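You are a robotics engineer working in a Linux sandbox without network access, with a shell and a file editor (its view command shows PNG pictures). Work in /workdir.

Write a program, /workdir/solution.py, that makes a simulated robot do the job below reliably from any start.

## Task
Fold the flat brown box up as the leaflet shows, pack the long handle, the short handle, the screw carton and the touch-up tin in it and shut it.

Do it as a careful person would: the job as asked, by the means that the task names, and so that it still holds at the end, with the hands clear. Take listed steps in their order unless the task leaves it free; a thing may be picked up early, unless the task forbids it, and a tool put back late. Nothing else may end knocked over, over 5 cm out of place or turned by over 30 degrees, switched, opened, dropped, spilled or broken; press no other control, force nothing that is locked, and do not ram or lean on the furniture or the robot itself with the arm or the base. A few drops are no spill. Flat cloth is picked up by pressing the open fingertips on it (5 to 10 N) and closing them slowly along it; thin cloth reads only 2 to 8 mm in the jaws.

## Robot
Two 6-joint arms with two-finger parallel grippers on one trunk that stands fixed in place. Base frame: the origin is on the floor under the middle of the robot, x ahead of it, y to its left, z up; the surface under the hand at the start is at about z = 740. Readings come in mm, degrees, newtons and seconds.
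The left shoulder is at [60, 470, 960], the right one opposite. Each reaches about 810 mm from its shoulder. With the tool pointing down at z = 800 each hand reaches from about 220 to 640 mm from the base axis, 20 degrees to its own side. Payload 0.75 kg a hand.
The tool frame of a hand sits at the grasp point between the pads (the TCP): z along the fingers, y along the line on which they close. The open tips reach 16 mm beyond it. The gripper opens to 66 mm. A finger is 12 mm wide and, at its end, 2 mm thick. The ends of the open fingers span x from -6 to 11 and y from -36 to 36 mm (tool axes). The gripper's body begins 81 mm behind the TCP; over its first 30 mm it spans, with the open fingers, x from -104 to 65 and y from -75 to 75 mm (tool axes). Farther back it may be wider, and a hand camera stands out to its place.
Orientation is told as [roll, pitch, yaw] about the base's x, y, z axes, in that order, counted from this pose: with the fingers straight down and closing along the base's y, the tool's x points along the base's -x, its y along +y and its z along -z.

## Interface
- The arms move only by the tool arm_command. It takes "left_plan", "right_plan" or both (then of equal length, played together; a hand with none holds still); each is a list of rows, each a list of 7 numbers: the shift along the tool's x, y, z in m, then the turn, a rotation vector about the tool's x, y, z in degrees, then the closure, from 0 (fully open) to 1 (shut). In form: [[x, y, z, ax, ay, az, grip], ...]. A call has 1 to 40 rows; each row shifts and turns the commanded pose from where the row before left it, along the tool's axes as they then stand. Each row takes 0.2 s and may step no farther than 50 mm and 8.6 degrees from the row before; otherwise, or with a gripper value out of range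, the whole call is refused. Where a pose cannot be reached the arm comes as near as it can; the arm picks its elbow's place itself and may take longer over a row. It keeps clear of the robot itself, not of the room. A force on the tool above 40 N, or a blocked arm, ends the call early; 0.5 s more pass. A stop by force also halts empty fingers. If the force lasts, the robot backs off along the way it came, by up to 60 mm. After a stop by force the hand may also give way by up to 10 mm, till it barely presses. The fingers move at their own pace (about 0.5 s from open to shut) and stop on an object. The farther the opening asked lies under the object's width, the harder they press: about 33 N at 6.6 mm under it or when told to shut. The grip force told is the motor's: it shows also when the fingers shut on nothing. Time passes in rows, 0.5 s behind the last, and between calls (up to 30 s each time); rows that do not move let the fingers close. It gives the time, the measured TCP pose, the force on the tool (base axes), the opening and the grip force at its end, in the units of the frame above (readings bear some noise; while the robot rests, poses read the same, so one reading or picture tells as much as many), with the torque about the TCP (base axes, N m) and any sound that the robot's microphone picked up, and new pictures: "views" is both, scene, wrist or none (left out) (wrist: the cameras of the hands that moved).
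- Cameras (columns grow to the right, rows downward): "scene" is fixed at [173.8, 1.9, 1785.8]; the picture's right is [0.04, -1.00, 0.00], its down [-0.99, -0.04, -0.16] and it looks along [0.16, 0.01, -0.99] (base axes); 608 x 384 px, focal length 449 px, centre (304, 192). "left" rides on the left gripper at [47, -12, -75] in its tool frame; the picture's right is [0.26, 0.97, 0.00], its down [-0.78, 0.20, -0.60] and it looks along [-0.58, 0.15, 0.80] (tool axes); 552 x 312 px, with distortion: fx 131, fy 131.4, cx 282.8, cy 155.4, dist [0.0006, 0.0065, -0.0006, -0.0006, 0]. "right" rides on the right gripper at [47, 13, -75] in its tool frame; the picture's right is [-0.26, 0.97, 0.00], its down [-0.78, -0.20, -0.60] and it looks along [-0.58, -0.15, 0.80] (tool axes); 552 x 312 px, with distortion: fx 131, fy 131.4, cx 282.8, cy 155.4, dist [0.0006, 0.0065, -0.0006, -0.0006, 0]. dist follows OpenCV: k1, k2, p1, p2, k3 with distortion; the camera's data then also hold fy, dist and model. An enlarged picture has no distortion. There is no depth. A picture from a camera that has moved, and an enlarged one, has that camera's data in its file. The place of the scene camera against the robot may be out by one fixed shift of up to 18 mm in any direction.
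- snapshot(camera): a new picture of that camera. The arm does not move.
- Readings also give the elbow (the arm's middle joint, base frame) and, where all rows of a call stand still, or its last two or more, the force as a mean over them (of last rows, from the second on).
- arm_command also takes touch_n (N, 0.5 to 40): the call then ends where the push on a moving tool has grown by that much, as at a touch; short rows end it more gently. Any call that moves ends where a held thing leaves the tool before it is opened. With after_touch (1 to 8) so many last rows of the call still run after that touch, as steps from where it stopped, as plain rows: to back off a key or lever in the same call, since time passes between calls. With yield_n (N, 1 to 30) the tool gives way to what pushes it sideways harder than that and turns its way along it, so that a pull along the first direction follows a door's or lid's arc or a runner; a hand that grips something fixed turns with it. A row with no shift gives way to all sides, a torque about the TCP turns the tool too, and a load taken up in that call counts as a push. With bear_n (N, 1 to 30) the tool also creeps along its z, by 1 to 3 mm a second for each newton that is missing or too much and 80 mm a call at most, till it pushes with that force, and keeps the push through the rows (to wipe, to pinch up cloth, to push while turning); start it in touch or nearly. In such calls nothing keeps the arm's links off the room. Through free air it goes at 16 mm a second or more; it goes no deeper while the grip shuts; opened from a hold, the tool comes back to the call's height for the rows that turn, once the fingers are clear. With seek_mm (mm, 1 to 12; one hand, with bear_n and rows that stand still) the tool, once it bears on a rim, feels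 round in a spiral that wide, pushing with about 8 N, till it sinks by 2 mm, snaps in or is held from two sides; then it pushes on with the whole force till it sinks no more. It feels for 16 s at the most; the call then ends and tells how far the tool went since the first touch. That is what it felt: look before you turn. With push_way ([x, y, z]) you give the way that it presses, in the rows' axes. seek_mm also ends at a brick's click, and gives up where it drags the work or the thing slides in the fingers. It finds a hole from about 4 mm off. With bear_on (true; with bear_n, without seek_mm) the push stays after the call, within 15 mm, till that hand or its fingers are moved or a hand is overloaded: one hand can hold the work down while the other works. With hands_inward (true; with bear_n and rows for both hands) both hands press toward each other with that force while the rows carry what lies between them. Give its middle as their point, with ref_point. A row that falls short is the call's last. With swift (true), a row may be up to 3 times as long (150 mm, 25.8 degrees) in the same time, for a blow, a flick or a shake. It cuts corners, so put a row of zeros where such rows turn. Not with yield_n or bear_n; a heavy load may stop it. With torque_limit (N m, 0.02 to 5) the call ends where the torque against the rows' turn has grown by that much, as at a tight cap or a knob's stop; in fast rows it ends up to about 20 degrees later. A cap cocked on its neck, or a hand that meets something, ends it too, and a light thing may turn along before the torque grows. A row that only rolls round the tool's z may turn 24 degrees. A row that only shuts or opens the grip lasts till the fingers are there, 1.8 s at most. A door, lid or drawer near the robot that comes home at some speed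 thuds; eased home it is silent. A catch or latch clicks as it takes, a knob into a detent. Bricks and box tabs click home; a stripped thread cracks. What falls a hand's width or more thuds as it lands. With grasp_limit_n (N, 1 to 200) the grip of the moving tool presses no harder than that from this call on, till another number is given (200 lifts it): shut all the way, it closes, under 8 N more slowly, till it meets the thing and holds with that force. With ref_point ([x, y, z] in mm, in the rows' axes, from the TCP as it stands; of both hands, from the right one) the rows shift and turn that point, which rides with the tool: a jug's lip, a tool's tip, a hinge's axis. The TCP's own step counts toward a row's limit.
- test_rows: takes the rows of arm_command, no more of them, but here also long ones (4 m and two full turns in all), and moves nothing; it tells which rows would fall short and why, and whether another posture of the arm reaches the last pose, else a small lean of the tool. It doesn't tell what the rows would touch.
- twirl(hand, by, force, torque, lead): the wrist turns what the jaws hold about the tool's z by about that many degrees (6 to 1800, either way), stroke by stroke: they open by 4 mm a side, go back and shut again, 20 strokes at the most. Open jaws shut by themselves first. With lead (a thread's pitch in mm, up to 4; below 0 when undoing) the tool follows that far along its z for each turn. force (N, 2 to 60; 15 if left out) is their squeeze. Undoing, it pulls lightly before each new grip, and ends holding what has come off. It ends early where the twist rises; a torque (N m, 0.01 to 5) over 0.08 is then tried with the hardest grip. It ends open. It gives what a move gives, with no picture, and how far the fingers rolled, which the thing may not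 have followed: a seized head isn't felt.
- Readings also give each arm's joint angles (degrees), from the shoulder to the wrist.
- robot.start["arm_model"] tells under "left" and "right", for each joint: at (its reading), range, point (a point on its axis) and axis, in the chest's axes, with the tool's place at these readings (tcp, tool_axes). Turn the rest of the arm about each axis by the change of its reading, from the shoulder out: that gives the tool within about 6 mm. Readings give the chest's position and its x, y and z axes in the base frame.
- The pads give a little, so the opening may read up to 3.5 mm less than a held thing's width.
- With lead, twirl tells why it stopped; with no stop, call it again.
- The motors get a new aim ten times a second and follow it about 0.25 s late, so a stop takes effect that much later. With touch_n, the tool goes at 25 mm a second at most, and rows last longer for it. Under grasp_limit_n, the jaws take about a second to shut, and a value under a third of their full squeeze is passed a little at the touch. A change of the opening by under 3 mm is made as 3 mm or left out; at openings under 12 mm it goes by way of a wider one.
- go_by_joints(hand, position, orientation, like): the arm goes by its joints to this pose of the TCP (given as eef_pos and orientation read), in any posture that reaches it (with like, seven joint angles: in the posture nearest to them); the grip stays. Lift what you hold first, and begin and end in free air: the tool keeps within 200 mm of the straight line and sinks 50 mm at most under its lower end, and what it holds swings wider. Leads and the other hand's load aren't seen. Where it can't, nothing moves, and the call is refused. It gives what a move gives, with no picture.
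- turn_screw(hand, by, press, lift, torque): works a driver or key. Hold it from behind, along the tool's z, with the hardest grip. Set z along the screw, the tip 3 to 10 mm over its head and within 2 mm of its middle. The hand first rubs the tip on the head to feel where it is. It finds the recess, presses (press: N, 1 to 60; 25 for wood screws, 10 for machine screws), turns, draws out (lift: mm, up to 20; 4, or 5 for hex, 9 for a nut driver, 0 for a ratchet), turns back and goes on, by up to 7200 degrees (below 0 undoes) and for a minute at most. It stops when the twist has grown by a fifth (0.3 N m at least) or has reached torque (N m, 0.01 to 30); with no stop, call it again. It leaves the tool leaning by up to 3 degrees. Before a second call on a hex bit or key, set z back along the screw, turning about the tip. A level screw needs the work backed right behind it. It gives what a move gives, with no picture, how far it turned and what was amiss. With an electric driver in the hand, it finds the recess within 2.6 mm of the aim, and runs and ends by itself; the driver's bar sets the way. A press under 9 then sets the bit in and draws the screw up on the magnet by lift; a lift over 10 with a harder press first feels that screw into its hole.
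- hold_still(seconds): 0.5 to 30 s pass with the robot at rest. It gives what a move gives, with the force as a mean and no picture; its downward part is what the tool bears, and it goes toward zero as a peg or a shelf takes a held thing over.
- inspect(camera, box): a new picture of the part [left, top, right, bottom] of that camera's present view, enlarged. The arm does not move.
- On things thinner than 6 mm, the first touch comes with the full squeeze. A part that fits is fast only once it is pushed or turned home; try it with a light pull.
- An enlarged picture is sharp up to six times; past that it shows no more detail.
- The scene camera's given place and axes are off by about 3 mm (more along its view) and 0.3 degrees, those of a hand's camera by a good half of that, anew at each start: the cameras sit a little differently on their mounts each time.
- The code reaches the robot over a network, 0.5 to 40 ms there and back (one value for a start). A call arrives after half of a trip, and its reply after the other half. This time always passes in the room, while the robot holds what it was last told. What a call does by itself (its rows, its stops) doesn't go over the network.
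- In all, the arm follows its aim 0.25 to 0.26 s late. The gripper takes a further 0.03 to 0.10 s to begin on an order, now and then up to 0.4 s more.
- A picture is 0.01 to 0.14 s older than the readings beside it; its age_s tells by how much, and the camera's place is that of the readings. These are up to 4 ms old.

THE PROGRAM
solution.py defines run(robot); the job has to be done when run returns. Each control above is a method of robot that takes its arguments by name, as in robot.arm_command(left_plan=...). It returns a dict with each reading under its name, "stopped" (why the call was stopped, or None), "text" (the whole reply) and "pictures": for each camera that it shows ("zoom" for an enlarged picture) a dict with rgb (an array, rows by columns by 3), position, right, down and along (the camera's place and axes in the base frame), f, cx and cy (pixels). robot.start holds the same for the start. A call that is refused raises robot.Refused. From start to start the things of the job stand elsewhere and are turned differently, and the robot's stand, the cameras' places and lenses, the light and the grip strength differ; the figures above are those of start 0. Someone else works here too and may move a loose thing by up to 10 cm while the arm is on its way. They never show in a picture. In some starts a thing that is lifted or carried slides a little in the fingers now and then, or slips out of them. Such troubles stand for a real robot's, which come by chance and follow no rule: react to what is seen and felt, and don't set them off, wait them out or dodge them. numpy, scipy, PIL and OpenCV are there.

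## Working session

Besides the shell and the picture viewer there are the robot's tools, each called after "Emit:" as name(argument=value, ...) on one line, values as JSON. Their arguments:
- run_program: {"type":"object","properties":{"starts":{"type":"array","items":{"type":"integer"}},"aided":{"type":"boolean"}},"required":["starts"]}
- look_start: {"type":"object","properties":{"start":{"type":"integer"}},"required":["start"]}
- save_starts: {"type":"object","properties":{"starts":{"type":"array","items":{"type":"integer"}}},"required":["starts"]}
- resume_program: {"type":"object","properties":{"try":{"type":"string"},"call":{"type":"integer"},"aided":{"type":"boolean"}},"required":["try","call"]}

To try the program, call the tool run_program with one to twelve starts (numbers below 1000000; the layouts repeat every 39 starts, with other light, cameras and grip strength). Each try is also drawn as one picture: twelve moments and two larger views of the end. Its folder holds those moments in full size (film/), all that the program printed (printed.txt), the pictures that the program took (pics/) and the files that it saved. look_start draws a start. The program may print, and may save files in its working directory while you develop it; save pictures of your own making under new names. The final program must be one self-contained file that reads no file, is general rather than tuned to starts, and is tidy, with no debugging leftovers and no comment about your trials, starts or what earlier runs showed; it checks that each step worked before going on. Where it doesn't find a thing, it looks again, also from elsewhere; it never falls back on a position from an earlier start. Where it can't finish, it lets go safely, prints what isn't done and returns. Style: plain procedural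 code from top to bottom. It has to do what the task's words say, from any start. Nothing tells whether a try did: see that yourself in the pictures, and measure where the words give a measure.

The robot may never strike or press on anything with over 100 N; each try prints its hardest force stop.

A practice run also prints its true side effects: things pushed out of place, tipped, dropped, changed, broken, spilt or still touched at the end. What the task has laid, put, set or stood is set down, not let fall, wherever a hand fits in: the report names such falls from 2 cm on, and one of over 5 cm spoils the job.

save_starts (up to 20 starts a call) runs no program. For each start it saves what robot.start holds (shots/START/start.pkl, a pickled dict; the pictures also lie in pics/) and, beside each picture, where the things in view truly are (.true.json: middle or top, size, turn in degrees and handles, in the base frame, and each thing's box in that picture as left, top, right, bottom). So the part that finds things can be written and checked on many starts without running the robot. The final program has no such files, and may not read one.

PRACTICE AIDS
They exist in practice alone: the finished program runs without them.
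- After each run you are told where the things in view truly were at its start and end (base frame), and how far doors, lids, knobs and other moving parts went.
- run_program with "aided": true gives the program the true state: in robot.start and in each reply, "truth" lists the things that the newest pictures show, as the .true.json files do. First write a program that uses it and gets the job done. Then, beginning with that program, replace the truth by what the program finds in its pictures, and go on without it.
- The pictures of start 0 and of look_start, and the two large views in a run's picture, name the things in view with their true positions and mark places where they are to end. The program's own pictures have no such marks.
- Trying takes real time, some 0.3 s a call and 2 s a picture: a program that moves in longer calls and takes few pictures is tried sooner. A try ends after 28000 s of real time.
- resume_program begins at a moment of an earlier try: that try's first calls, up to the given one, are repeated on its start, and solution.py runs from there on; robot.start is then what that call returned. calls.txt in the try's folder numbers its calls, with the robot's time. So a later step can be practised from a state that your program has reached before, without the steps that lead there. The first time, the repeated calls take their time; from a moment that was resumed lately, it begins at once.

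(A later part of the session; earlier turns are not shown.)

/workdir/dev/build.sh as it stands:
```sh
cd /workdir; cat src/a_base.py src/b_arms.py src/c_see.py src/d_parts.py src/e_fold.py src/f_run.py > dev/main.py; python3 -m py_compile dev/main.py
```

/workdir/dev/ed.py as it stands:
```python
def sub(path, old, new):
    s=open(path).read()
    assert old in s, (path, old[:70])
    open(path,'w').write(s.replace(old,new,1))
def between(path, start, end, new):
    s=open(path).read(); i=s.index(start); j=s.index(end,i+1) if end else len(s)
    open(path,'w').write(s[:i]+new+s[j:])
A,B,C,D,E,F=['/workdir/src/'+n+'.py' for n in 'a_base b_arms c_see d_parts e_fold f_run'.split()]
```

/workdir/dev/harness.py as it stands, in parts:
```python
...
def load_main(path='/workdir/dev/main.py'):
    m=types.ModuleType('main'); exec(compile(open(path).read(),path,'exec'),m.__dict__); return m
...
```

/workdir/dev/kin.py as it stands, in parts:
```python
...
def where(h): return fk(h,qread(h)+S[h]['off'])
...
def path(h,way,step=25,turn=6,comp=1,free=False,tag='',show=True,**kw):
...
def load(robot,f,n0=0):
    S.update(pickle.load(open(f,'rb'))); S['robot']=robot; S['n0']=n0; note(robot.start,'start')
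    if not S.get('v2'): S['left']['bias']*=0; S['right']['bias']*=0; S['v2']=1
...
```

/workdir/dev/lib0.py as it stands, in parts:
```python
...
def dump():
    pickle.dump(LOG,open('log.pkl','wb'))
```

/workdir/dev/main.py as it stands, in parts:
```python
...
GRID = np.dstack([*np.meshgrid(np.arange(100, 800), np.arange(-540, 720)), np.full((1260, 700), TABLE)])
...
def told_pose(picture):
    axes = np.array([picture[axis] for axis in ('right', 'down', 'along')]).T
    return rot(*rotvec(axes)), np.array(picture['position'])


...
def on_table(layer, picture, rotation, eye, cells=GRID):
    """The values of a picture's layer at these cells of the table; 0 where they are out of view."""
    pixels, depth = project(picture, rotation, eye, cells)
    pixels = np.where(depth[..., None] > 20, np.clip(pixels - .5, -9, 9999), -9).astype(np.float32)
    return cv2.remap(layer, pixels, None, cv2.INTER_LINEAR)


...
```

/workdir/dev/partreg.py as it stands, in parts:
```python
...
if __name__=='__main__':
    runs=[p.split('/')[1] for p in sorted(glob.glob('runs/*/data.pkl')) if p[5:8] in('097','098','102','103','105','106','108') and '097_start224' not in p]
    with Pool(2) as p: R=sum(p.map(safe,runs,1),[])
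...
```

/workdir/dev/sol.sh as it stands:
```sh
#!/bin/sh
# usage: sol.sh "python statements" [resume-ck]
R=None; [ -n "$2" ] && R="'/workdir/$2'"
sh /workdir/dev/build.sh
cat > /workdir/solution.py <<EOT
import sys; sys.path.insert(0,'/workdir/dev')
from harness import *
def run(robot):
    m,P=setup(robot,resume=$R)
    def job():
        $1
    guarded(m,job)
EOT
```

```bash
cd /workdir; cat > dev/hueref.py <<'E'
import sys; sys.path.insert(0,'/workdir/dev')
from partlib import *
from multiprocessing import Pool
def one(run):
    cv2.setNumThreads(1); m=load_main(); out=[]
    D=pickle.load(open(f'runs/{run}/data.pkl','rb'))
    for r in D:
        for k,(pic,R,eye) in enumerate(r.get('shots',[])):
            rgb=cv2.GaussianBlur(pic['rgb'].astype(np.float32),(0,0),.75); light=rgb.sum(-1)
            L=np.dstack([(rgb[...,0]-rgb[...,2])/(light+15),light]); e=[]
            for s in (m.on_table(L,pic,*m.told_pose(pic),m.GRID[40:1150:4,185:400:4]),L[::2,::2]):
                b=s[(s[...,0]<.03)&(s[...,1]>120),0]; e+=[np.percentile(b,35) if len(b)>100 else np.nan,np.percentile(b,15) if len(b)>100 else np.nan,len(b)]
            out.append((run,r['n'],r['kind'],k,'scene' if eye[2]>1400 else 'hand',*e,eye))
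    return out
if __name__=='__main__':
    runs=[p.split('/')[1] for p in sorted(glob.glob('runs/*/data.pkl')) if p[5:8] in('108','109','118')]
    with Pool(2) as p: R=sum(p.map(one,runs,1),[])
    pickle.dump(R,open('dev/hueref.pkl','wb'))
    import collections
    for cam in('scene','hand'):
      for kind in sorted({r[2] for r in R}):
        d=np.array([r[5]-r[8] for r in R if r[2]==kind and r[4]==cam])
        if len(d): print(cam,kind,len(d),'nan',np.isnan(d).sum(),np.round(np.nanpercentile(d,[0,1,10,50,90,99,100]),3))
    for r in R:
        if r[5]-r[8]>.02: print(r[:5],np.round(r[5:11],3))
E
time python3 dev/hueref.py | cut -c1-200 | head -70
```

```text
scene calibrate 135 nan 0 [-0. -0. -0. -0. -0.  0.  0.]
scene find_blank 45 nan 0 [-0. -0. -0. -0. -0. -0. -0.]
scene glance_at_box 176 nan 0 [-0. -0. -0. -0.  0.  0.  0.]
scene look_at_box 700 nan 0 [-0. -0. -0. -0.  0.  0.  0.]
scene survey 75 nan 0 [-0. -0. -0. -0. -0.  0.  0.]
hand calibrate 6 nan 0 [-0.  -0.  -0.  -0.   0.   0.1  0.1]
hand find_blank 4 nan 0 [-0. -0. -0. -0.  0.  0.  0.]
hand glance_at_box 192 nan 0 [-0.1 -0.1 -0.1 -0.   0.   0.   0. ]
hand look_at_box 1496 nan 0 [-0.1 -0.1 -0.1  0.   0.   0.   0. ]
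hand look_at_part 154 nan 8 [-0.  -0.  -0.  -0.   0.   0.   0.1]
hand survey 233 nan 27 [-0.  -0.  -0.  -0.   0.   0.   0.1]
('109_start255', 74, 'look_at_box', 2, 'hand') [   -0.     -0.    727.     -0.1    -0.1 12330. ]
('109_start255', 82, 'look_at_box', 2, 'hand') [   -0.     -0.    897.     -0.1    -0.1 13060. ]
('109_start255', 109, 'look_at_box', 2, 'hand') [   -0.     -0.    894.     -0.1    -0.1 13195. ]
('109_start255', 117, 'look_at_box', 2, 'hand') [   -0.     -0.    782.     -0.1    -0.1 12846. ]
('109_start255', 131, 'look_at_box', 2, 'hand') [   -0.     -0.   1162.     -0.     -0.1 13152. ]
('109_start255', 139, 'look_at_box', 2, 'hand') [   -0.     -0.    856.     -0.1    -0.1 13787. ]
('109_start255', 147, 'look_at_box', 2, 'hand') [   -0.     -0.    315.     -0.     -0.1 13691. ]
('109_start255', 161, 'look_at_box', 2, 'hand') [   -0.     -0.    543.     -0.1    -0.1 13805. ]
('109_start255', 171, 'look_at_box', 2, 'hand') [   -0.     -0.    497.     -0.1    -0.1 14108. ]
('109_start255', 181, 'look_at_box', 2, 'hand') [   -0.     -0.    509.     -0.1    -0.1 14045. ]
('109_start255', 191, 'look_at_box', 2, 'hand') [   -0.     -0.    568.     -0.1    -0.1 13979. ]
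('109_start255', 201, 'look_at_box', 2, 'hand') [   -0.     -0.    556.     -0.1    -0.1 13958. ]
('109_start255', 209, 'look_at_box', 2, 'hand') [   -0.     -0.    459.     -0.     -0.1 13575. ]
('109_start255', 234, 'look_at_box', 2, 'hand') [   -0.     -0.1  1146.     -0.1    -0.1 16918. ]
('109_start255', 241, 'look_at_box', 2, 'hand') [   -0.     -0.1   980.     -0.1    -0.1 15390. ]
('109_start255', 249, 'look_at_box', 2, 'hand') [   -0.     -0.1  1081.     -0.1    -0.1 16357. ]
('109_start255', 257, 'look_at_box', 2, 'hand') [   -0.     -0.1  1080.     -0.1    -0.1 16566. ]
('109_start255', 263, 'look_at_box', 2, 'hand') [   -0.     -0.   1976.     -0.1    -0.1 15927. ]
('109_start255', 271, 'look_at_box', 2, 'hand') [   -0.     -0.   2149.     -0.1    -0.1 15910. ]
('109_start255', 285, 'look_at_box', 2, 'hand') [   -0.     -0.   2786.     -0.1    -0.1 15942. ]
('109_start255', 293, 'look_at_box', 2, 'hand') [   -0.     -0.   3042.     -0.1    -0.1 17155. ]
('109_start255', 307, 'look_at_box', 2, 'hand') [   -0.     -0.   3731.     -0.1    -0.1 17891. ]
('109_start255', 314, 'look_at_box', 2, 'hand') [   -0.     -0.   3721.     -0.1    -0.1 17891. ]
('109_start255', 320, 'look_at_box', 2, 'hand') [   -0.     -0.   2951.     -0.1    -0.1 16467. ]
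('109_start255', 332, 'look_at_box', 2, 'hand') [   -0.     -0.   2332.     -0.1    -0.1 16726. ]
('109_start255', 339, 'look_at_box', 2, 'hand') [   -0.     -0.   2422.     -0.1    -0.1 16774. ]
('109_start255', 366, 'look_at_box', 2, 'hand') [   -0.     -0.   2422.     -0.1    -0.1 16918. ]
('109_start255', 385, 'look_at_box', 2, 'hand') [   -0.     -0.   2402.     -0.1    -0.1 16988. ]
('109_start255', 404, 'look_at_box', 2, 'hand') [   -0.     -0.   2329.     -0.1    -0.1 16305. ]
('109_start255', 423, 'look_at_box', 2, 'hand') [   -0.     -0.   2472.     -0.1    -0.1 17353. ]
('109_start255', 441, 'look_at_box', 2, 'hand') [   -0.     -0.1  1763.     -0.1    -0.1 16247. ]
('109_start255', 459, 'look_at_box', 2, 'hand') [   -0.     -0.   4104.     -0.1    -0.1 17299. ]
('109_start267', 366, 'survey', 0, 'hand') [   -0.     -0.    101.     -0.1    -0.1 18175. ]
('109_start267', 449, 'survey', 0, 'hand') [   -0.     -0.3   136.     -0.1    -0.1 18111. ]
('109_start269', 262, 'look_at_box', 2, 'hand') [   -0.    -0.  1814.    -0.    -0. 21276.]
('109_start269', 270, 'look_at_box', 2, 'hand') [   -0.    -0.  1740.    -0.    -0. 19752.]
('109_start269', 284, 'look_at_box', 2, 'hand') [   -0.    -0.  1878.    -0.    -0. 20214.]
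('109_start269', 292, 'look_at_box', 2, 'hand') [   -0.    -0.  2098.    -0.    -0. 20876.]
('109_start269', 313, 'look_at_box', 2, 'hand') [   -0.     -0.   3099.     -0.     -0.1 20355. ]
('109_start269', 434, 'look_at_box', 2, 'hand') [   -0.    -0.  2223.    -0.    -0. 19982.]
('109_start273', 242, 'look_at_box', 2, 'hand') [   -0.1    -0.1  1986.     -0.1    -0.1 20805. ]
('109_start273', 248, 'look_at_box', 2, 'hand') [   -0.1    -0.1  2207.     -0.1    -0.1 16230. ]
('109_start273', 256, 'look_at_box', 2, 'hand') [   -0.1    -0.1  1956.     -0.1    -0.1 16057. ]
('109_start273', 270, 'look_at_box', 2, 'hand') [   -0.1    -0.1  2149.     -0.1    -0.1 16404. ]
('109_start273', 278, 'look_at_box', 2, 'hand') [   -0.1    -0.1  2588.     -0.1    -0.1 16375. ]
('109_start273', 311, 'look_at_box', 2, 'hand') [   -0.1    -0.1  3255.     -0.1    -0.1 16482. ]
('109_start273', 318, 'look_at_box', 2, 'hand') [   -0.1    -0.1  3181.     -0.1    -0.1 16262. ]
('109_start273', 325, 'survey', 3, 'hand') [   -0.1    -0.1  4536.     -0.1    -0.1 18231. ]
('109_start273', 344, 'look_at_box', 2, 'hand') [   -0.1    -0.1  3242.     -0.1    -0.1 15915. ]
('109_start273', 363, 'look_at_box', 2, 'hand') [   -0.1    -0.1  3270.     -0.1    -0.1 16213. ]
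('109_start273', 382, 'look_at_box', 2, 'hand') [   -0.1    -0.1  3344.     -0.1    -0.1 15744. ]
('109_start273', 401, 'look_at_box', 2, 'hand') [   -0.1    -0.1  3347.     -0.1    -0.1 15856. ]
('109_start273', 408, 'survey', 0, 'hand') [   -0.     -0.2   163.     -0.1    -0.1 13999. ]
('109_start273', 408, 'survey', 3, 'hand') [   -0.1    -0.1  5160.     -0.1    -0.1 18783. ]
('109_start273', 419, 'look_at_box', 2, 'hand') [   -0.1    -0.1   613.     -0.1    -0.1 15654. ]
('109_start275', 401, 'survey', 0, 'hand') [   -0.     -0.3   167.     -0.1    -0.1 15801. ]
('109_start277', 261, 'look_at_box', 2, 'hand') [   -0.     -0.   2573.     -0.1    -0.1 17240. ]
('109_start277', 283, 'look_at_box', 2, 'hand') [   -0.     -0.   2662.     -0.1    -0.1 17293. ]
('109_start277', 291, 'look_at_box', 2, 'hand') [   -0.     -0.   2865.     -0.1    -0.1 16407. ]
real	0m14.559s
user	0m25.089s
sys	0m2.390s
```

```bash
cd /workdir; cat > dev/hueref2.py <<'E'
import pickle,numpy as np,collections
R=pickle.load(open('dev/hueref.pkl','rb'))
def cam(r):
    if r[4]=='scene': return 'scene'
    if r[2] in('survey','look_at_part'): return 'right'
    if r[2]=='glance_at_box': return 'left'
    if r[2]=='look_at_box': return ['scene','left','right'][r[3]%3]
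    return None
ref={}
for run in sorted({r[0] for r in R}):
    for c in('left','right'):
        kinds=('survey',) if c=='right' else ('look_at_box',)
        Q=[r for r in R if r[0]==run and cam(r)==c and r[2] in kinds]
        if Q: ref[run,c]=np.nanmedian([r[8] if c=='right' else r[5] for r in Q])
for c in('left','right'):
  for kind in('look_at_box','glance_at_box','survey','look_at_part'):
    Q=[r for r in R if cam(r)==c and r[2]==kind and (r[0],c) in ref]
    if not Q: continue
    a=np.array([r[5]-ref[r[0],c] for r in Q]); b=np.array([r[8]-ref[r[0],c] for r in Q]); a=np.where(np.isnan(a),b,a)
    for nm,d in(('cells',a),('pixels',b),('min',np.minimum(a,b))): print(c,kind,nm,len(d),' '.join('%.3f'%x for x in np.nanpercentile(d,[0,1,10,50,90,99,100])))
for r in R:
    if cam(r)=='right' and r[2] in('survey','look_at_part') and max(abs(r[5]-ref[r[0],'right']),abs(r[8]-ref[r[0],'right']))>.02: print(r[:4],'%.3f %.3f n%d ref %.3f'%(r[5],r[8],r[7],ref[r[0],'right']))
E
python3 dev/hueref2.py
```

```text
left look_at_box cells 732 -0.025 -0.020 -0.008 0.000 0.005 0.017 0.042
left look_at_box pixels 732 -0.024 -0.020 -0.012 -0.003 0.083 0.102 0.102
left look_at_box min 732 -0.025 -0.020 -0.013 -0.004 0.003 0.017 0.042
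left glance_at_box cells 192 -0.016 -0.015 -0.007 0.001 0.008 0.016 0.028
left glance_at_box pixels 192 -0.015 -0.015 -0.010 0.002 0.083 0.101 0.101
left glance_at_box min 192 -0.016 -0.015 -0.012 -0.003 0.004 0.010 0.028
right look_at_box cells 732 -0.008 -0.007 0.000 0.013 0.036 0.046 0.057
right look_at_box pixels 732 -0.021 -0.019 -0.003 0.004 0.051 0.067 0.090
right look_at_box min 732 -0.021 -0.019 -0.005 0.003 0.015 0.037 0.044
right survey cells 233 -0.032 -0.026 -0.006 -0.001 0.017 0.034 0.102
right survey pixels 233 -0.028 -0.024 -0.006 0.000 0.008 0.022 0.038
right survey min 233 -0.032 -0.027 -0.008 -0.002 0.004 0.015 0.017
right look_at_part cells 154 -0.037 -0.032 -0.016 -0.009 -0.002 0.036 0.054
right look_at_part pixels 154 -0.039 -0.029 -0.014 -0.008 -0.001 0.005 0.006
right look_at_part min 154 -0.039 -0.032 -0.016 -0.010 -0.003 0.000 0.002
('109_start255', 346, 'survey', 3) -0.038 -0.057 n4173 ref -0.059
('109_start267', 366, 'survey', 0) -0.029 -0.068 n101 ref -0.056
('109_start267', 449, 'survey', 0) -0.034 -0.069 n136 ref -0.056
('109_start273', 325, 'survey', 3) -0.075 -0.098 n4536 ref -0.108
('109_start273', 408, 'survey', 0) -0.006 -0.110 n163 ref -0.108
('109_start273', 408, 'survey', 3) -0.079 -0.105 n5160 ref -0.108
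('109_start275', 401, 'survey', 0) -0.039 -0.073 n167 ref -0.073
('109_start277', 344, 'survey', 3) -0.034 -0.052 n4140 ref -0.057
('109_start278', 57, 'look_at_part', 0) -0.044 -0.090 n132 ref -0.084
('109_start278', 432, 'survey', 0) -0.046 -0.091 n201 ref -0.084
('118_start2050', 50, 'look_at_part', 0) -0.096 -0.084 n908 ref -0.072
('118_start2063', 32, 'survey', 2) -0.133 -0.130 n5982 ref -0.112
('118_start2063', 36, 'look_at_part', 0) -0.149 -0.151 n1938 ref -0.112
('118_start2063', 47, 'look_at_part', 0) -0.128 -0.133 n1500 ref -0.112
('118_start2063', 75, 'survey', 3) -0.133 -0.124 n5462 ref -0.112
('118_start2063', 79, 'look_at_part', 0) -0.146 -0.142 n326 ref -0.112
('118_start2063', 364, 'survey', 2) -0.122 -0.074 n4556 ref -0.112
('118_start2063', 364, 'survey', 5) -0.088 -0.103 n3744 ref -0.112
('118_start2063', 364, 'survey', 6) -0.091 -0.110 n7428 ref -0.112
('118_start2063', 368, 'look_at_part', 0) -0.142 -0.140 n1183 ref -0.112
('118_start2063', 396, 'survey', 2) -0.122 -0.076 n4397 ref -0.112
('118_start2063', 396, 'survey', 5) -0.088 -0.103 n3655 ref -0.112
('118_start2063', 396, 'survey', 6) -0.091 -0.113 n7366 ref -0.112
('118_start2063', 400, 'look_at_part', 0) -0.135 -0.140 n2780 ref -0.112
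('118_start2063', 439, 'look_at_part', 0) -0.132 -0.130 n2632 ref -0.112
('118_start2063', 459, 'look_at_part', 0) -0.140 -0.140 n1934 ref -0.112
('118_start2063', 481, 'survey', 0) -0.112 -0.138 n220 ref -0.112
('118_start2063', 481, 'survey', 2) -0.125 -0.087 n5304 ref -0.112
('118_start2072', 63, 'look_at_part', 0) 0.000 -0.061 n523 ref -0.054
('118_start2072', 83, 'look_at_part', 0) -0.020 -0.063 n395 ref -0.054
('118_start2081', 55, 'look_at_part', 0) -0.086 -0.078 n560 ref -0.066
('118_start2093', 464, 'survey', 0) -0.050 -0.082 n185 ref -0.078
('118_start276', 32, 'survey', 2) -0.053 -0.061 n5313 ref -0.074
('118_start276', 290, 'survey', 3) -0.051 -0.058 n5506 ref -0.074
('118_start276', 373, 'survey', 3) -0.053 -0.062 n6473 ref -0.074
('118_start861', 32, 'survey', 2) -0.063 -0.069 n5406 ref -0.085
('118_start861', 291, 'survey', 3) -0.065 -0.070 n6201 ref -0.085
('118_start861', 374, 'survey', 0) -0.064 -0.085 n218 ref -0.085
('118_start939', 379, 'survey', 0) -0.032 -0.000 n103 ref 0.000
```

```bash
cd /workdir; cp -r src src_ctx17; cp dev/main.py dev/main_118.py; cat dev/boxvar.py; cat dev/harness.py
```

```text
"replay look_at_box with text variants of main.py; angle errors against the truth.  usage: boxvar.py variants.py glob..."
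import sys,glob; sys.path.insert(0,'/workdir/dev')
from harness import *
from multiprocessing import Pool
import cv2
VAR={}; exec(open(sys.argv[1]).read())
def variant(subs):
    src=open('/workdir/dev/main.py').read()
    for a,b in subs: assert a in src,a; src=src.replace(a,b)
    m=types.ModuleType('main'); exec(compile(src,'main','exec'),m.__dict__); return m
def one(run):
    cv2.setNumThreads(1); out=[]; M={k:variant(v) for k,v in VAR.items()}
    for d in pickle.load(open(run+'/data.pkl','rb')):
        if d['kind']!='look_at_box' or not d['args'] or len(d['shots'])!=3: continue
        if "ONLY" in globals() and not set(d["args"])&ONLY: continue
        R={}
        for k,m in M.items():
            m.box.update(copy.deepcopy(d['before'])); ch=d['args']
            free=[n for n,(p,*_) in m.PANELS.items() if n in ch or m.box['angles'][n]>3 or n.endswith(' ear') and m.box['angles'][p]>30]
            R[k]=m.fit_box([m.map_of(*s) for s in d['shots'][:3]],m.box['place'],free,ch)
        tp,ta=truth_box(m,d['T']); out.append(dict(run=run[5:],n=d['n'],ch=ch,free=free,R=R,ta=ta,tp=tp))
    return out
if __name__=='__main__':
    runs=sorted(r[:-9] for g in sys.argv[2:] for r in glob.glob(g+'/data.pkl'))
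    with Pool(2) as p: res=sum(p.map(one,runs,1),[])
    pickle.dump(res,open('/workdir/dev/boxvar.pkl','wb'))
"dev wrapper round main.py: logs, truth comparison, checkpoints"
import sys,pickle,time,copy,traceback,importlib.util,types
import numpy as np
np.set_printoptions(suppress=True,linewidth=200,precision=1)
def load_main(path='/workdir/dev/main.py'):
    m=types.ModuleType('main'); exec(compile(open(path).read(),path,'exec'),m.__dict__); return m
NM={'left side':'near side','right side':'far side','front wall':'front wall','wall top':'wall top','inner wall':'inner wall','back wall':'back wall','lid':'lid','lid flap':'flap','left front ear':'near front ear','right front ear':'far front ear','left back ear':'near back ear','right back ear':'far back ear','left lid wing':'near wing','right lid wing':'far wing'}
SH={'near side':'nS','far side':'fS','front wall':'F','wall top':'T','inner wall':'I','back wall':'B','lid':'L','flap':'P','near front ear':'nfe','far front ear':'ffe','near back ear':'nbe','far back ear':'fbe','near wing':'nW','far wing':'fW'}
PIV={'near side':(-101.5,0),'far side':(101.5,0),'front wall':(0,-91.5),'back wall':(0,91.5),'wall top':(0,-139.5),'inner wall':(0,-145.8),'lid':(0,139.5),'flap':(0,311.7),'near front ear':(-125.35,-88.5),'far front ear':(125.35,-88.5),'near back ear':(-125.35,88.5),'far back ear':(125.35,88.5),'near wing':(-97,225.6),'far wing':(97,225.6)}
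def f(v,n=0): return '['+' '.join(f'{x:.{n}f}' for x in v)+']'
def truth_box(m,T):
    ang=dict.fromkeys(m.PANELS,0.); ang.update({NM[k[15:]]:t['now'] for k,t in T.items() if k[15:] in NM})
    fr={None:(np.eye(3),np.zeros(3))}
    for n,(par,h,ax,_) in m.PANELS.items():
        R=m.rot(*np.multiply(ax,ang[n])); Rp,tp=fr[par]; fr[n]=Rp@R,Rp@(h-R@h)+tp
    A=[];B=[]
    for k,t in T.items():
        if k=='flat brown box': A.append([0,0]);B.append(t['centre'][:2])
        n=NM.get(k[15:])
        if n: R,p=fr[m.PANELS[n][0]]; A.append((R@[*PIV[n],1.5]+p)[:2]);B.append(t['pivot'][:2])
    if len(A)<3: return None,ang
    A=np.array(A,float);B=np.array(B);a=A-A.mean(0);b=B-B.mean(0)
    yaw=np.degrees(np.arctan2((a[:,0]*b[:,1]-a[:,1]*b[:,0]).sum(),(a*b).sum()))
    return np.r_[B.mean(0)-m.rot(z=yaw)[:2,:2]@A.mean(0),yaw],ang
class Proxy:
    def __init__(s,robot,m,start=None,n=0):
        s.r=robot;s.m=m;s.start=start or robot.start;s.Refused=robot.Refused;s.n=n;s.T={};s.fresh={};s.shown={};s.take(robot.start)
    def take(s,r):
        for t in r.get('truth') or []: s.T[t['name']]=t; s.fresh[t['name']]=t
    def __getattr__(s,name):
        def call(**kw):
            if name=='arm_command' and s.__dict__.get('film'): kw.setdefault('views',s.film)
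            s.n+=1; r=getattr(s.r,name)(**kw); s.take(r); m=s.m
            if name=='inspect': s.pic=r['pictures']['zoom']
            if 'left_eef_pos' in r:
                fn=[x.name for x in traceback.extract_stack() if x.filename.endswith('main.py')]
                fn=[x for x in fn if x not in('go','follow','take_front_wall','leave_front_wall','stand_aside')][-1:]; old=m.state.get('reply'); m.state['reply']=r; t=''
                for h in ('left','right'):
                    if 'joints' in m.arms.get(h,{}) :
                        p=m.true_pose(h,m.read_joints(h))[0]
                        t+=f" {h[0].upper() if h+'_plan' in kw else h[0]}{f(m.relative(m.box['place'],p))}e{f(m.lag_of(h))}F{f(r[h+'_ft_force'])}g{r[h+'_finger_gap']:.0f}"+(f"/{r[h+'_grasp_force']:.0f}" if r[h+'_grasp_force']>2 and r[h+'_finger_gap']>1 else '')
                m.state['reply']=old
                ch=' '.join(f"{SH[NM[k[15:]]]}={v['now']:.0f}" for k,v in s.T.items() if k[15:] in NM and abs(v['now']-s.shown.get(k,0))>1.5 and not s.shown.update({k:v['now']}))
                ex=[l[:150] for l in r['text'].split('\n') if l.startswith(('stopped','heard')) or 'out of reach' in l]
                print(('#! ' if any('heard' not in l for l in ex) else '')+str(s.n),*fn,t,ch,*ex)
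            return r
        return call
def setup(robot,resume=None,use_truth=False,out=True):
    m=load_main(); 
    if out: sys.stdout=open('out.txt','w',buffering=1)
    if resume:
        d=pickle.load(open(resume,'rb')); P=Proxy(robot,m,d['start'],d['n']); P.T={**d['T'],**P.T}
        for k in('state','arms','box','parts'): getattr(m,k).update(d[k])
        m.state.update(robot=P,reply=d['state']['reply']); m.state.setdefault('trunk',256); m.state.setdefault('edge',200); m.state.setdefault('balks',0); m.state.setdefault('failed',[]); m.state.setdefault('work','near side')
        m.packed.update(d['packed'] if isinstance(d['packed'],dict) else {n:(*m.PARTS[n]['slot'],180*(n=='long handle')) for n in d['packed']})
        L=m.state.get('leaflet')
        if L is not None and L.ndim==2:
            ys=np.where(L.any(1))[0][40:-40]; k,c=np.polyfit(ys-540,L[ys].argmax(1)+100,1); m.state['leaflet']=np.array([c+k*(ys.mean()-540),ys.mean()-540,-np.degrees(np.arctan(k))])
        if 'bare' in m.state: m.state['headroom']=m.find_headroom()
    else: P=Proxy(robot,m)
    m.P=P; P.data=[]; P.shots=[]
    def save():
        pickle.dump(dict(start=P.start,n=P.n,T=P.T,state={k:v for k,v in m.state.items() if k!='robot'},arms=m.arms,box={k:v for k,v in m.box.items() if k!='views'},parts=m.parts,packed=m.packed),open(f'ck{P.n}.pkl','wb'))
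    m.save=save
    map_of=m.map_of
    def map2(pic,R,eye,*a): P.shots.append((pic,R,eye)); return map_of(pic,R,eye,*a)
    m.map_of=map2
    def record(kind,before,**kw):
        P.data.append(dict(kind=kind,n=P.n,shots=P.shots,T=dict(P.T),before=before,after=copy.deepcopy({k:v for k,v in m.box.items() if k!='views'}),parts=copy.deepcopy(m.parts),**kw)); P.shots=[]
    def wrap(name,after,ck=False):
        fn=getattr(m,name)
        def w(*a,**k):
            P.fresh={}; P.shots=[]; before=copy.deepcopy({k:v for k,v in m.box.items() if k!='views'}); t=time.process_time(); r=None
            try: r=fn(*a,**k); return r
            finally:
                record(name,before,args=a); print(f'# {P.n} {name} {time.process_time()-t:.0f}s',after(a,r))
                if ck: save()
        w.__name__=name; setattr(m,name,w)
    def box_line(a,r):
        tp,ta=truth_box(m,P.fresh); b=m.box; s=f(b['place'],1)
        if tp is not None:
            d=b['place']-tp; s+=' err'+f(d,1)
            if use_truth and 'bias' in m.state: b['place']=tp+m.state['bias']
            else: m.state['bias']=d
        _,ta=truth_box(m,P.T)
        s+=' '+' '.join(f"{SH[k]}{ta[k]:.0f}/{b['angles'][k]:.0f}" for k in SH if k in a or abs(ta[k]-b['angles'][k])>6 or abs(ta[k]-P.shown.get('#'+k,0))>3)
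        P.shown.update({'#'+k:v for k,v in ta.items()})
        if use_truth and P.T: b['angles']=ta
        return s+f" sure {getattr(m,'sure',0):.2f}"
    fit_box=m.fit_box
    def fb(*a,**k):
        r=fit_box(*a,**k); m.sure=r[2]; return r
    m.fit_box=fb
    def part_err(n):
        p=m.parts.get(n); t=P.T.get(n)
        if p is None: return n[:5]+' None'
        if t is None: return n[:5]+f(p)
        per=360 if 'handle' in n else 180
        return n[:5]+f(p[:2])+'err'+f([*(p[:2]-t['centre'][:2]),0 if 'tin' in n else (p[2]-t['yaw']+per/2)%per-per/2])+f"z{t['centre'][2]:.0f}" 
    def cal_line(a,r):
        m.state.pop('bias',None)
        return f"{r} {box_line((),r)} "+' '.join(f(m.arms[h]['offsets'],1) for h in m.arms)+' scene'+f(m.state['scene'][1]-P.start['pictures']['scene']['position'])
    wrap('look_at_box',box_line,True); wrap('find_blank',box_line); wrap('calibrate',cal_line,True)
    def gl(a,r):
        tp,_=truth_box(m,P.fresh); return f(r-m.box['place'],1)+(' err'+f(r-tp,1) if tp is not None else '')+f' sure {m.sure:.2f}'
    wrap('glance_at_box',gl)
    wrap('survey',lambda a,r:' '.join(part_err(n) for n in m.parts if m.packed.get(n) is None)+f" edge{m.state.get('edge')}",True); wrap('look_at_part',lambda a,r:part_err(a[0]))
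    m.print=lambda *a:print('#!',*a)
    m.finish=lambda:pickle.dump(P.data,open('data.pkl','wb'))
    return m,P
def guarded(m,fn):
    try: fn()
    except Exception: print('#! '+traceback.format_exc().replace('\n','\n#! ')[-900:])
    finally: m.finish()
def drops(m,P,vs=None):
    "practice only: let go of each part once on its way over the tray"
    rng=np.random.default_rng(int(abs(P.start['left_eef_pos'][0])*10)); lower=m.lower_into_box; pack=m.pack_part; todo=dict(vs or {})
    if vs is None: todo={n:rng.uniform(-100,-42) for n in m.PARTS}
    def pack2(name,*a): m.cur=name; return pack(name,*a)
    def lower2(grasp,goal):
        if m.cur not in todo: return lower(grasp,goal)
        v=todo.pop(m.cur); u=m.relative(m.box['place'],[*goal[:2],0])[0]
        at=lambda v:(*m.placed(m.box['place'],[u,v,0])[:2],goal[2])
        m.go(right=[m.grasp_point(grasp,at(-175),h,0) for h in (45,82)]+[m.grasp_point(grasp,at(v),79,0)],step=20)
        m.go(right=[m.stay('right',66)]*2,rubbing=True)
        raise m.Trouble(f'TEST DROP at v={v:.0f}')
    m.pack_part=pack2; m.lower_into_box=lower2
```

```bash
cd /workdir; cat > dev/var_hue.py <<'E'
OLD='''    for sample in (on_table(layers, picture, *told_pose(picture), GRID[40:1150:4, 185:400:4]), layers):
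        bluish = sample[(sample[..., 0] < .03) & (sample[..., 1] > 120), 0]
        if len(bluish) > 100:
            return layers[..., 0] - np.percentile(bluish, 35), light
    return layers[..., 0] + .06, light
'''
NEW='''    samples = on_table(layers, picture, *told_pose(picture), GRID[40:1150:4, 185:400:4]), layers
    bluish = [sample[(abs(sample[..., 0] + .1) < .13) & (sample[..., 1] > 120), 0] for sample in samples]
    tints = [np.percentile(hues, 35) for hues in bluish if len(hues) > 100]    # white things can swamp either sample
    return layers[..., 0] - min(tints, default=-.06), light
'''
VAR={'old':[],'new':[(OLD,NEW)]}
E
time python3 dev/boxvar.py dev/var_hue.py 'runs/118_start*' 'runs/109_start*' 'runs/108_start*'; ls dev/*show*; python3 - <<'E'
import pickle,numpy as np
res=pickle.load(open('/workdir/dev/boxvar.pkl','rb')); print(len(res))
for k in('old','new'):
    S=np.array([r['R'][k][2] for r in res]); E=np.array([abs(r['R'][k][1][n]-r['ta'][n]) for r in res for n in r['ch']])
    print(k,'sure',np.round(np.percentile(S,[0,1,10,50]),3),'angle err',np.round(np.percentile(E,[50,90,99,100]),1))
D=np.array([r['R']['new'][0]-r['R']['old'][0] for r in res]); print('place change',np.round(np.percentile(abs(D),[50,90,99,100],axis=0),2))
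for r in res:
    for n in r['free']:
        a,b=(r['R'][k][1][n] for k in('old','new'))
        if abs(a-b)>12: print(r['run'],r['n'],n,n in r['ch'],'true %.0f old %.0f new %.0f'%(r['ta'][n],a,b))
E
```

```text
dev/boxvar_show.py
dev/partregshow.py
dev/showbare.py
dev/showbare2.py
dev/showfit.py
dev/showpart.py
dev/showsurvey.py
391
old sure [0.765 0.824 0.919 0.968] angle err [ 2.2 10.1 22.  87.2]
new sure [0.758 0.825 0.918 0.967] angle err [ 2.3 10.1 21.8 79.6]
place change [[0.   0.   0.  ]
 [0.25 0.25 0.15]
 [0.78 1.   0.23]
 [1.75 2.   0.38]]
109_start255 293 wall top False true 86 old 80 new 67
109_start278 241 wall top True true 87 old 26 new 13
118_start2010 235 wall top True true 92 old 5 new 80
real	9m2.342s
user	16m26.753s
sys	0m37.854s
```

```bash
cd /workdir; PYTHONPATH=dev python3 - <<'E'
from ed import *
exec(open('dev/var_hue.py').read())
if OLD in open(C).read(): sub(C,OLD,NEW)
E
sh dev/build.sh; diff dev/main_118.py dev/main.py; sed -i "s/in('097','098','102','103','105','106','108')/in('102','103','105','106','108','109','118')/" dev/partreg.py; (time python3 dev/partreg.py dev/main.py dev/reg_v5.pkl) 2>&1 | tail -5
```

```text
427,431c427,430
<     for sample in (on_table(layers, picture, *told_pose(picture), GRID[40:1150:4, 185:400:4]), layers):
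<         bluish = sample[(sample[..., 0] < .03) & (sample[..., 1] > 120), 0]
<         if len(bluish) > 100:
<             return layers[..., 0] - np.percentile(bluish, 35), light
<     return layers[..., 0] + .06, light
---
>     samples = on_table(layers, picture, *told_pose(picture), GRID[40:1150:4, 185:400:4]), layers
>     bluish = [sample[(abs(sample[..., 0] + .1) < .13) & (sample[..., 1] > 120), 0] for sample in samples]
>     tints = [np.percentile(hues, 35) for hues in bluish if len(hues) > 100]    # white things can swamp either sample
>     return layers[..., 0] - min(tints, default=-.06), light

real	4m8.038s
user	7m46.349s
sys	0m10.212s
```

```bash
cd /workdir; (time python3 dev/partreg.py dev/main_118.py dev/reg_v4.pkl) 2>&1 | tail -5; python3 dev/partregshow.py dev/reg_v4.pkl dev/reg_v5.pkl | cut -c1-260
```

```text
real	3m53.400s
user	7m21.376s
sys	0m10.457s
===== dev/reg_v4.pkl
survey handle n=186 pos mean 4.30 yaw mean 0.69 p95 2 max 5 score min 0.64 p10 0.86 sure min 0.60 p10 0.87
   103_start249 32 long handle [ 398. -191.  -33.] 0.78/0.67 err 3 1
   118_start2081 41 short handle [ 552. -302.   86.] 0.81/0.60 err 8 4
survey carton n=93 pos mean 4.58 yaw mean 2.42 p95 4 max 82 score min 0.53 p10 0.70 sure min 0.28 p10 0.70
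   105_start283 36 screw carton [ 520. -169.  -21.] 0.91/0.67 err 6 1
   106_start272 64 screw carton [ 603. -135. -174.] 0.60/0.63 err 9 6
   108_start255 36 screw carton [ 608.  -85. -164.] 0.75/0.58 err 5 0
   109_start255 38 screw carton [ 608.  -85. -164.] 0.75/0.57 err 6 1
   109_start269 36 screw carton [ 573. -108.  -60.] 0.81/0.68 err 6 10
   118_start2010 38 screw carton [ 608.  -85. -164.] 0.68/0.49 err 4 5
   118_start2050 36 screw carton [ 521. -135.  172.] 0.53/0.28 err 4 82
   118_start2063 75 screw carton [545. -17. -59.] 0.81/0.68 err 4 2
survey tin n=93 pos mean 5.10 yaw mean 0.00 p95 0 max 0 score min 0.70 p10 0.87 sure min 0.73 p10 0.85
look handle n=169 pos mean 3.31 yaw mean 0.54 p95 2 max 2 score min 0.73 p10 0.88 sure min 0.97 p10 0.99
look carton n=81 pos mean 4.06 yaw mean 0.81 p95 2 max 4 score min 0.62 p10 0.94 sure min 0.66 p10 0.98
   118_start2072 63 screw carton [573.  -2. -25.] 0.62/0.66 err 18 2
look tin n=64 pos mean 3.71 yaw mean 0.00 p95 0 max 0 score min 0.90 p10 0.96 sure min 0.97 p10 0.98
false screw carton 103_start251 325 [ 210. -247.] 0.48/0.98; 109_start270 32 [ 211. -254.] 0.47/0.80; 109_start278 347 [ 213. -243.] 0.47/0.96; 109_start277 32 [ 166. -232.] 0.47/0.98;
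false touch-up tin 118_start2014 66 [ 427. -281.] 0.25/1.00; 103_start247 328 [ 430. -220.] 0.25/1.00; 103_start243 32 [ 634. -204.] 0.24/1.00; 103_start251 325 [ 422. -240.] 0.24/1.00;
===== dev/reg_v5.pkl
survey handle n=186 pos mean 4.31 yaw mean 0.69 p95 2 max 5 score min 0.64 p10 0.86 sure min 0.60 p10 0.87
   103_start249 32 long handle [ 398. -191.  -33.] 0.78/0.67 err 3 1
   118_start2081 41 short handle [ 552. -302.   86.] 0.81/0.60 err 8 4
survey carton n=93 pos mean 4.59 yaw mean 2.43 p95 5 max 82 score min 0.53 p10 0.70 sure min 0.28 p10 0.70
   105_start283 36 screw carton [ 520. -169.  -21.] 0.91/0.67 err 6 1
   106_start272 64 screw carton [ 603. -135. -174.] 0.60/0.64 err 10 6
   108_start255 36 screw carton [ 608.  -85. -164.] 0.75/0.58 err 5 0
   109_start255 38 screw carton [ 608.  -85. -164.] 0.75/0.57 err 6 1
   109_start269 36 screw carton [ 573. -108.  -60.] 0.81/0.68 err 6 10
   118_start2010 38 screw carton [ 608.  -85. -164.] 0.68/0.49 err 4 5
   118_start2050 36 screw carton [ 521. -135.  172.] 0.53/0.28 err 4 82
   118_start2063 75 screw carton [545. -17. -59.] 0.81/0.68 err 4 2
survey tin n=93 pos mean 5.05 yaw mean 0.00 p95 0 max 0 score min 0.70 p10 0.87 sure min 0.73 p10 0.85
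look handle n=169 pos mean 3.31 yaw mean 0.55 p95 2 max 2 score min 0.73 p10 0.87 sure min 0.97 p10 1.00
look carton n=81 pos mean 3.85 yaw mean 0.73 p95 2 max 3 score min 0.82 p10 0.94 sure min 0.94 p10 0.98
look tin n=64 pos mean 3.71 yaw mean 0.00 p95 0 max 0 score min 0.90 p10 0.96 sure min 0.97 p10 0.98
false screw carton 102_start281 319 [ 205. -240.] 0.48/0.97; 109_start278 347 [ 213. -243.] 0.48/0.96; 103_start251 325 [ 211. -247.] 0.48/0.97; 109_start270 32 [ 211. -254.] 0.48/0.80;
false touch-up tin 118_start2014 66 [ 427. -281.] 0.25/1.00; 103_start247 328 [ 430. -220.] 0.25/1.00; 103_start243 32 [ 634. -204.] 0.24/1.00; 103_start251 325 [ 422. -240.] 0.24/1.00;
```

```bash
cd /workdir; cp dev/main.py fallback_118b.py; sh dev/sol.sh "m.run(P)"
```

```text
(no output)
```

Emit:
run_program(starts=[2022,2026,2129,2110,2108,2085,2065,2132,2117,2039,2079,2087], aided=true)

```text
start 2022: the program ran to its end; ended at 1138 s after 531 calls; force stops 0; side effects: none; picture: runs/119_start2022/film.png
truly, at the start (base frame, mm): flat brown box middle [372.0, 190.0, 741.0], turned -1.0 degrees; long handle middle [292.0, -52.0, 748.0], turned -8.0 degrees; flat brown box inside top [372.0, 192.0, 743.0], turned -1.0 degrees; short handle middle [396.0, -272.0, 748.0], turned 91.0 degrees; screw carton middle [415.0, -87.0, 750.0], turned -157.0 degrees; touch-up tin middle [397.0, -165.0, 751.0], turned 79.0 degrees; flat brown box front wall middle [370.0, 75.0, 741.0], turned to -0.0 degrees (shut 90.0, open 0.0); flat brown box wall top middle [369.0, 47.0, 741.0], turned to -0.0 degrees (shut 90.0, open 0.0); flat brown box right side middle [498.0, 188.0, 741.0], turned to 0.0 degrees (shut 90.0, open 0.0); flat brown box inner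 wall middle [369.0, 20.0, 741.0], turned to 0.0 degrees (shut 90.0, open 0.0); flat brown box right front ear middle [495.0, 70.0, 741.0], turned to -0.0 degrees (shut 90.0, open 0.0); flat brown box left side middle [247.0, 193.0, 741.0], turned to 0.0 degrees (shut 90.0, open 0.0); flat brown box back wall middle [375.0, 306.0, 741.0], turned to -0.0 degrees (shut 90.0, open 0.0); flat brown box left front ear middle [244.0, 76.0, 741.0], turned to -0.0 degrees (shut 90.0, open 0.0); flat brown box right back ear middle [500.0, 303.0, 741.0], turned to 0.0 degrees (shut 90.0, open 0.0); leaflet middle [627.0, 288.0, 873.0], turned -90.0 degrees
truly, at the end (base frame, mm): flat brown box middle [388.0, -60.0, 741.0], turned -2.0 degrees; flat brown box inside top [388.0, -58.0, 743.0], turned -2.0 degrees; flat brown box wall top middle [385.0, -149.0, 790.0], turned to 82.6 degrees (shut 90.0, open 0.0); flat brown box front wall middle [385.0, -152.0, 766.0], turned to 89.5 degrees (shut 90.0, open 0.0); flat brown box lid flap middle [385.0, -140.0, 769.0], turned to 87.4 degrees (shut 90.0, open 0.0); flat brown box inner wall middle [385.0, -145.0, 767.0], turned to 96.5 degrees (shut 90.0, open 0.0); flat brown box lid middle [388.0, -53.0, 789.0], turned to 92.4 degrees (shut 90.0, open 0.0); leaflet middle [633.0, 288.0, 873.0], turned -89.0 degrees; flat brown box right lid wing middle [483.0, -60.0, 770.0], turned to 98.0 degrees (shut 90.0, open 0.0); flat brown box right side middle [490.0, -63.0, 766.0], turned to 89.7 degrees (shut 90.0, open 0.0); flat brown box left lid wing middle [292.0, -53.0, 770.0], turned to 93.2 degrees (shut 90.0, open 0.0); flat brown box left side middle [287.0, -57.0, 766.0], turned to 91.5 degrees (shut 90.0, open 0.0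); flat brown box back wall middle [391.0, 32.0, 766.0], turned to 88.0 degrees (shut 90.0, open 0.0); flat brown box left back ear middle [317.0, 28.0, 765.0], turned to 95.7 degrees (shut 90.0, open 0.0); flat brown box right back ear middle [466.0, 24.0, 766.0], turned to 93.8 degrees (shut 90.0, open 0.0); packed carton middle [715.0, -252.0, 890.0], turned -95.0 degrees
truly, parts that move: flat brown box front wall turns from 90 (shut) to 0 (open) degrees: -0 at the start, -0 to 90.6 on the way, 89.5 at the end; flat brown box wall top turns from 90 (shut) to 0 (open) degrees: -0 at the start, -0 to 87 on the way, 82.6 at the end; flat brown box right side turns from 90 (shut) to 0 (open) degrees: 0 at the start, 0 to 150.2 on the way, 89.7 at the end; flat brown box inner wall turns from 90 (shut) to 0 (open) degrees: 0 at the start, 0 to 110.9 on the way, 96.5 at the end; flat brown box right front ear turns from 90 (shut) to 0 (open) degrees: -0 at the start, -41.4 to 150.3 on the way, 89.6 at the end; flat brown box left side turns from 90 (shut) to 0 (open) degrees: 0 at the start, 0 to 148.8 on the way, 91.5 at the end; flat brown box back wall turns from 90 (shut) to 0 (open) degrees: -0 at the start, -3.3 to 90.8 on the way, 88 at the end; flat brown box left front ear turns from 90 (shut) to 0 (open) degrees: -0 at the start, -28.4 to 159 on the way, 89.6 at the end

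start 2026: the program ran to its end; ended at 1146 s after 501 calls; force stops 0; side effects: none; picture: runs/119_start2026/film.png
truly, at the start (base frame, mm): flat brown box middle [263.0, 191.0, 741.0], turned -2.0 degrees; long handle middle [477.0, -98.0, 748.0], turned 52.0 degrees; flat brown box inside top [263.0, 193.0, 743.0], turned -2.0 degrees; short handle middle [260.0, -181.0, 748.0], turned -6.0 degrees; screw carton middle [340.0, -263.0, 750.0], turned 165.0 degrees; touch-up tin middle [266.0, -91.0, 751.0], turned 162.0 degrees; flat brown box right front ear middle [384.0, 69.0, 741.0], turned to -0.0 degrees (shut 90.0, open 0.0); flat brown box right side middle [389.0, 186.0, 741.0], turned to 0.0 degrees (shut 90.0, open 0.0); flat brown box front wall middle [259.0, 75.0, 741.0], turned to -0.0 degrees (shut 90.0, open 0.0); flat brown box wall top middle [257.0, 48.0, 741.0], turned to -0.0 degrees (shut 90.0, open 0.0); flat brown box inner wall middle [256.0, 21.0, 741.0], turned to 0.0 degrees (shut 90.0, open 0.0); flat brown box right back ear middle [393.0, 301.0, 741.0], turned to 0.0 degrees (shut 90.0, open 0.0); flat brown box back wall middle [267.0, 307.0, 741.0], turned to -0.0 degrees (shut 90.0, open 0.0); leaflet middle [630.0, 236.0, 873.0], turned -79.0 degrees; flat brown box right lid wing middle [387.0, 416.0, 741.0], turned to 0.0 degrees (shut 90.0, open 0.0); flat brown box lid middle [272.0, 417.0, 741.0], turned to 0.0 degrees (shut 90.0, open 0.0)
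truly, at the end (base frame, mm): flat brown box middle [389.0, -56.0, 741.0], turned -2.0 degrees; flat brown box inside top [389.0, -55.0, 743.0], turned -2.0 degrees; flat brown box wall top middle [386.0, -145.0, 790.0], turned to 83.7 degrees (shut 90.0, open 0.0); flat brown box front wall middle [386.0, -148.0, 766.0], turned to 89.4 degrees (shut 90.0, open 0.0); flat brown box lid flap middle [386.0, -137.0, 769.0], turned to 87.5 degrees (shut 90.0, open 0.0); flat brown box inner wall middle [386.0, -141.0, 767.0], turned to 95.4 degrees (shut 90.0, open 0.0); flat brown box lid middle [389.0, -50.0, 789.0], turned to 92.3 degrees (shut 90.0, open 0.0); flat brown box right lid wing middle [483.0, -55.0, 771.0], turned to 98.3 degrees (shut 90.0, open 0.0); flat brown box left lid wing middle [293.0, -50.0, 770.0], turned to 93.6 degrees (shut 90.0, open 0.0); leaflet middle [634.0, 236.0, 873.0], turned -79.0 degrees; flat brown box right side middle [490.0, -59.0, 766.0], turned to 89.6 degrees (shut 90.0, open 0.0); flat brown box left side middle [288.0, -54.0, 766.0], turned to 91.6 degrees (shut 90.0, open 0.0); flat brown box back wall middle [391.0, 36.0, 766.0], turned to 87.9 degrees (shut 90.0, open 0.0); flat brown box left back ear middle [317.0, 31.0, 765.0], turned to 95.8 degrees (shut 90.0, open 0.0); flat brown box right back ear middle [466.0, 28.0, 766.0], turned to 93.9 degrees (shut 90.0, open 0.0); packed carton middle [715.0, -302.0, 890.0], turned -95.0 degrees
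truly, parts that move: flat brown box right front ear turns from 90 (shut) to 0 (open) degrees: -0 at the start, -16.9 to 147.1 on the way, 89.6 at the end; flat brown box right side turns from 90 (shut) to 0 (open) degrees: 0 at the start, 0 to 144.2 on the way, 89.6 at the end; flat brown box front wall turns from 90 (shut) to 0 (open) degrees: -0 at the start, -0 to 90.6 on the way, 89.4 at the end; flat brown box wall top turns from 90 (shut) to 0 (open) degrees: -0 at the start, -0 to 90.2 on the way, 83.7 at the end; flat brown box inner wall turns from 90 (shut) to 0 (open) degrees: 0 at the start, 0 to 111.8 on the way, 95.4 at the end; flat brown box right back ear turns from 90 (shut) to 0 (open) degrees: 0 at the start, -17.2 to 172 on the way, 93.9 at the end; flat brown box back wall turns from 90 (shut) to 0 (open) degrees: -0 at the start, -4.2 to 90.7 on the way, 87.9 at the end; flat brown box right lid wing turns from 90 (shut) to 0 (open) degrees: 0 at the start, 0 to 172 on the way, 98.3 at the end

start 2129: the program ran to its end; ended at 1079 s after 443 calls; force stops 0; side effects: none; picture: runs/119_start2129/film.png
truly, at the start (base frame, mm): flat brown box middle [442.0, 151.0, 741.0], turned -22.0 degrees; long handle middle [467.0, -86.0, 748.0], turned -171.0 degrees; flat brown box inside top [442.0, 152.0, 743.0], turned -22.0 degrees; short handle middle [529.0, -191.0, 748.0], turned -172.0 degrees; screw carton middle [611.0, -114.0, 750.0], turned 158.0 degrees; touch-up tin middle [436.0, -319.0, 751.0], turned -120.0 degrees; flat brown box left front ear middle [281.0, 89.0, 741.0], turned to -0.0 degrees (shut 90.0, open 0.0); flat brown box left side middle [325.0, 198.0, 741.0], turned to 0.0 degrees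 (shut 90.0, open 0.0); flat brown box front wall middle [398.0, 43.0, 741.0], turned to -0.0 degrees (shut 90.0, open 0.0); flat brown box wall top middle [388.0, 18.0, 741.0], turned to -0.0 degrees (shut 90.0, open 0.0); flat brown box inner wall middle [378.0, -7.0, 741.0], turned to 0.0 degrees (shut 90.0, open 0.0); flat brown box left back ear middle [369.0, 304.0, 741.0], turned to 0.0 degrees (shut 90.0, open 0.0); flat brown box back wall middle [485.0, 258.0, 741.0], turned to -0.0 degrees (shut 90.0, open 0.0); flat brown box right front ear middle [514.0, -5.0, 741.0], turned to -0.0 degrees (shut 90.0, open 0.0); flat brown box right side middle [558.0, 103.0, 741.0], turned to 0.0 degrees (shut 90.0, open 0.0); flat brown box right back ear middle [601.0, 210.0, 741.0], turned to 0.0 degrees (shut 90.0, open 0.0)
truly, at the end (base frame, mm): flat brown box middle [417.0, -65.0, 741.0], turned -2.0 degrees; flat brown box inside top [417.0, -63.0, 743.0], turned -2.0 degrees; screw carton middle [385.0, -107.0, 753.0], turned -1.0 degrees; flat brown box wall top middle [413.0, -153.0, 790.0], turned to 81.6 degrees (shut 90.0, open 0.0); flat brown box lid flap middle [414.0, -145.0, 771.0], turned to 87.7 degrees (shut 90.0, open 0.0); flat brown box front wall middle [413.0, -156.0, 766.0], turned to 89.5 degrees (shut 90.0, open 0.0); flat brown box inner wall middle [413.0, -149.0, 767.0], turned to 97.5 degrees (shut 90.0, open 0.0); flat brown box lid middle [417.0, -58.0, 790.0], turned to 91.9 degrees (shut 90.0, open 0.0); flat brown box right lid wing middle [511.0, -65.0, 771.0], turned to 98.2 degrees (shut 90.0, open 0.0); flat brown box left lid wing middle [321.0, -57.0, 771.0], turned to 92.7 degrees (shut 90.0, open 0.0); flat brown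 box right side middle [518.0, -69.0, 766.0], turned to 89.5 degrees (shut 90.0, open 0.0); flat brown box left side middle [316.0, -60.0, 766.0], turned to 91.5 degrees (shut 90.0, open 0.0); flat brown box back wall middle [421.0, 28.0, 766.0], turned to 87.8 degrees (shut 90.0, open 0.0); flat brown box left back ear middle [346.0, 24.0, 765.0], turned to 94.8 degrees (shut 90.0, open 0.0); flat brown box right back ear middle [495.0, 19.0, 766.0], turned to 92.4 degrees (shut 90.0, open 0.0); leaflet middle [772.0, 228.0, 873.0], turned -99.0 degrees
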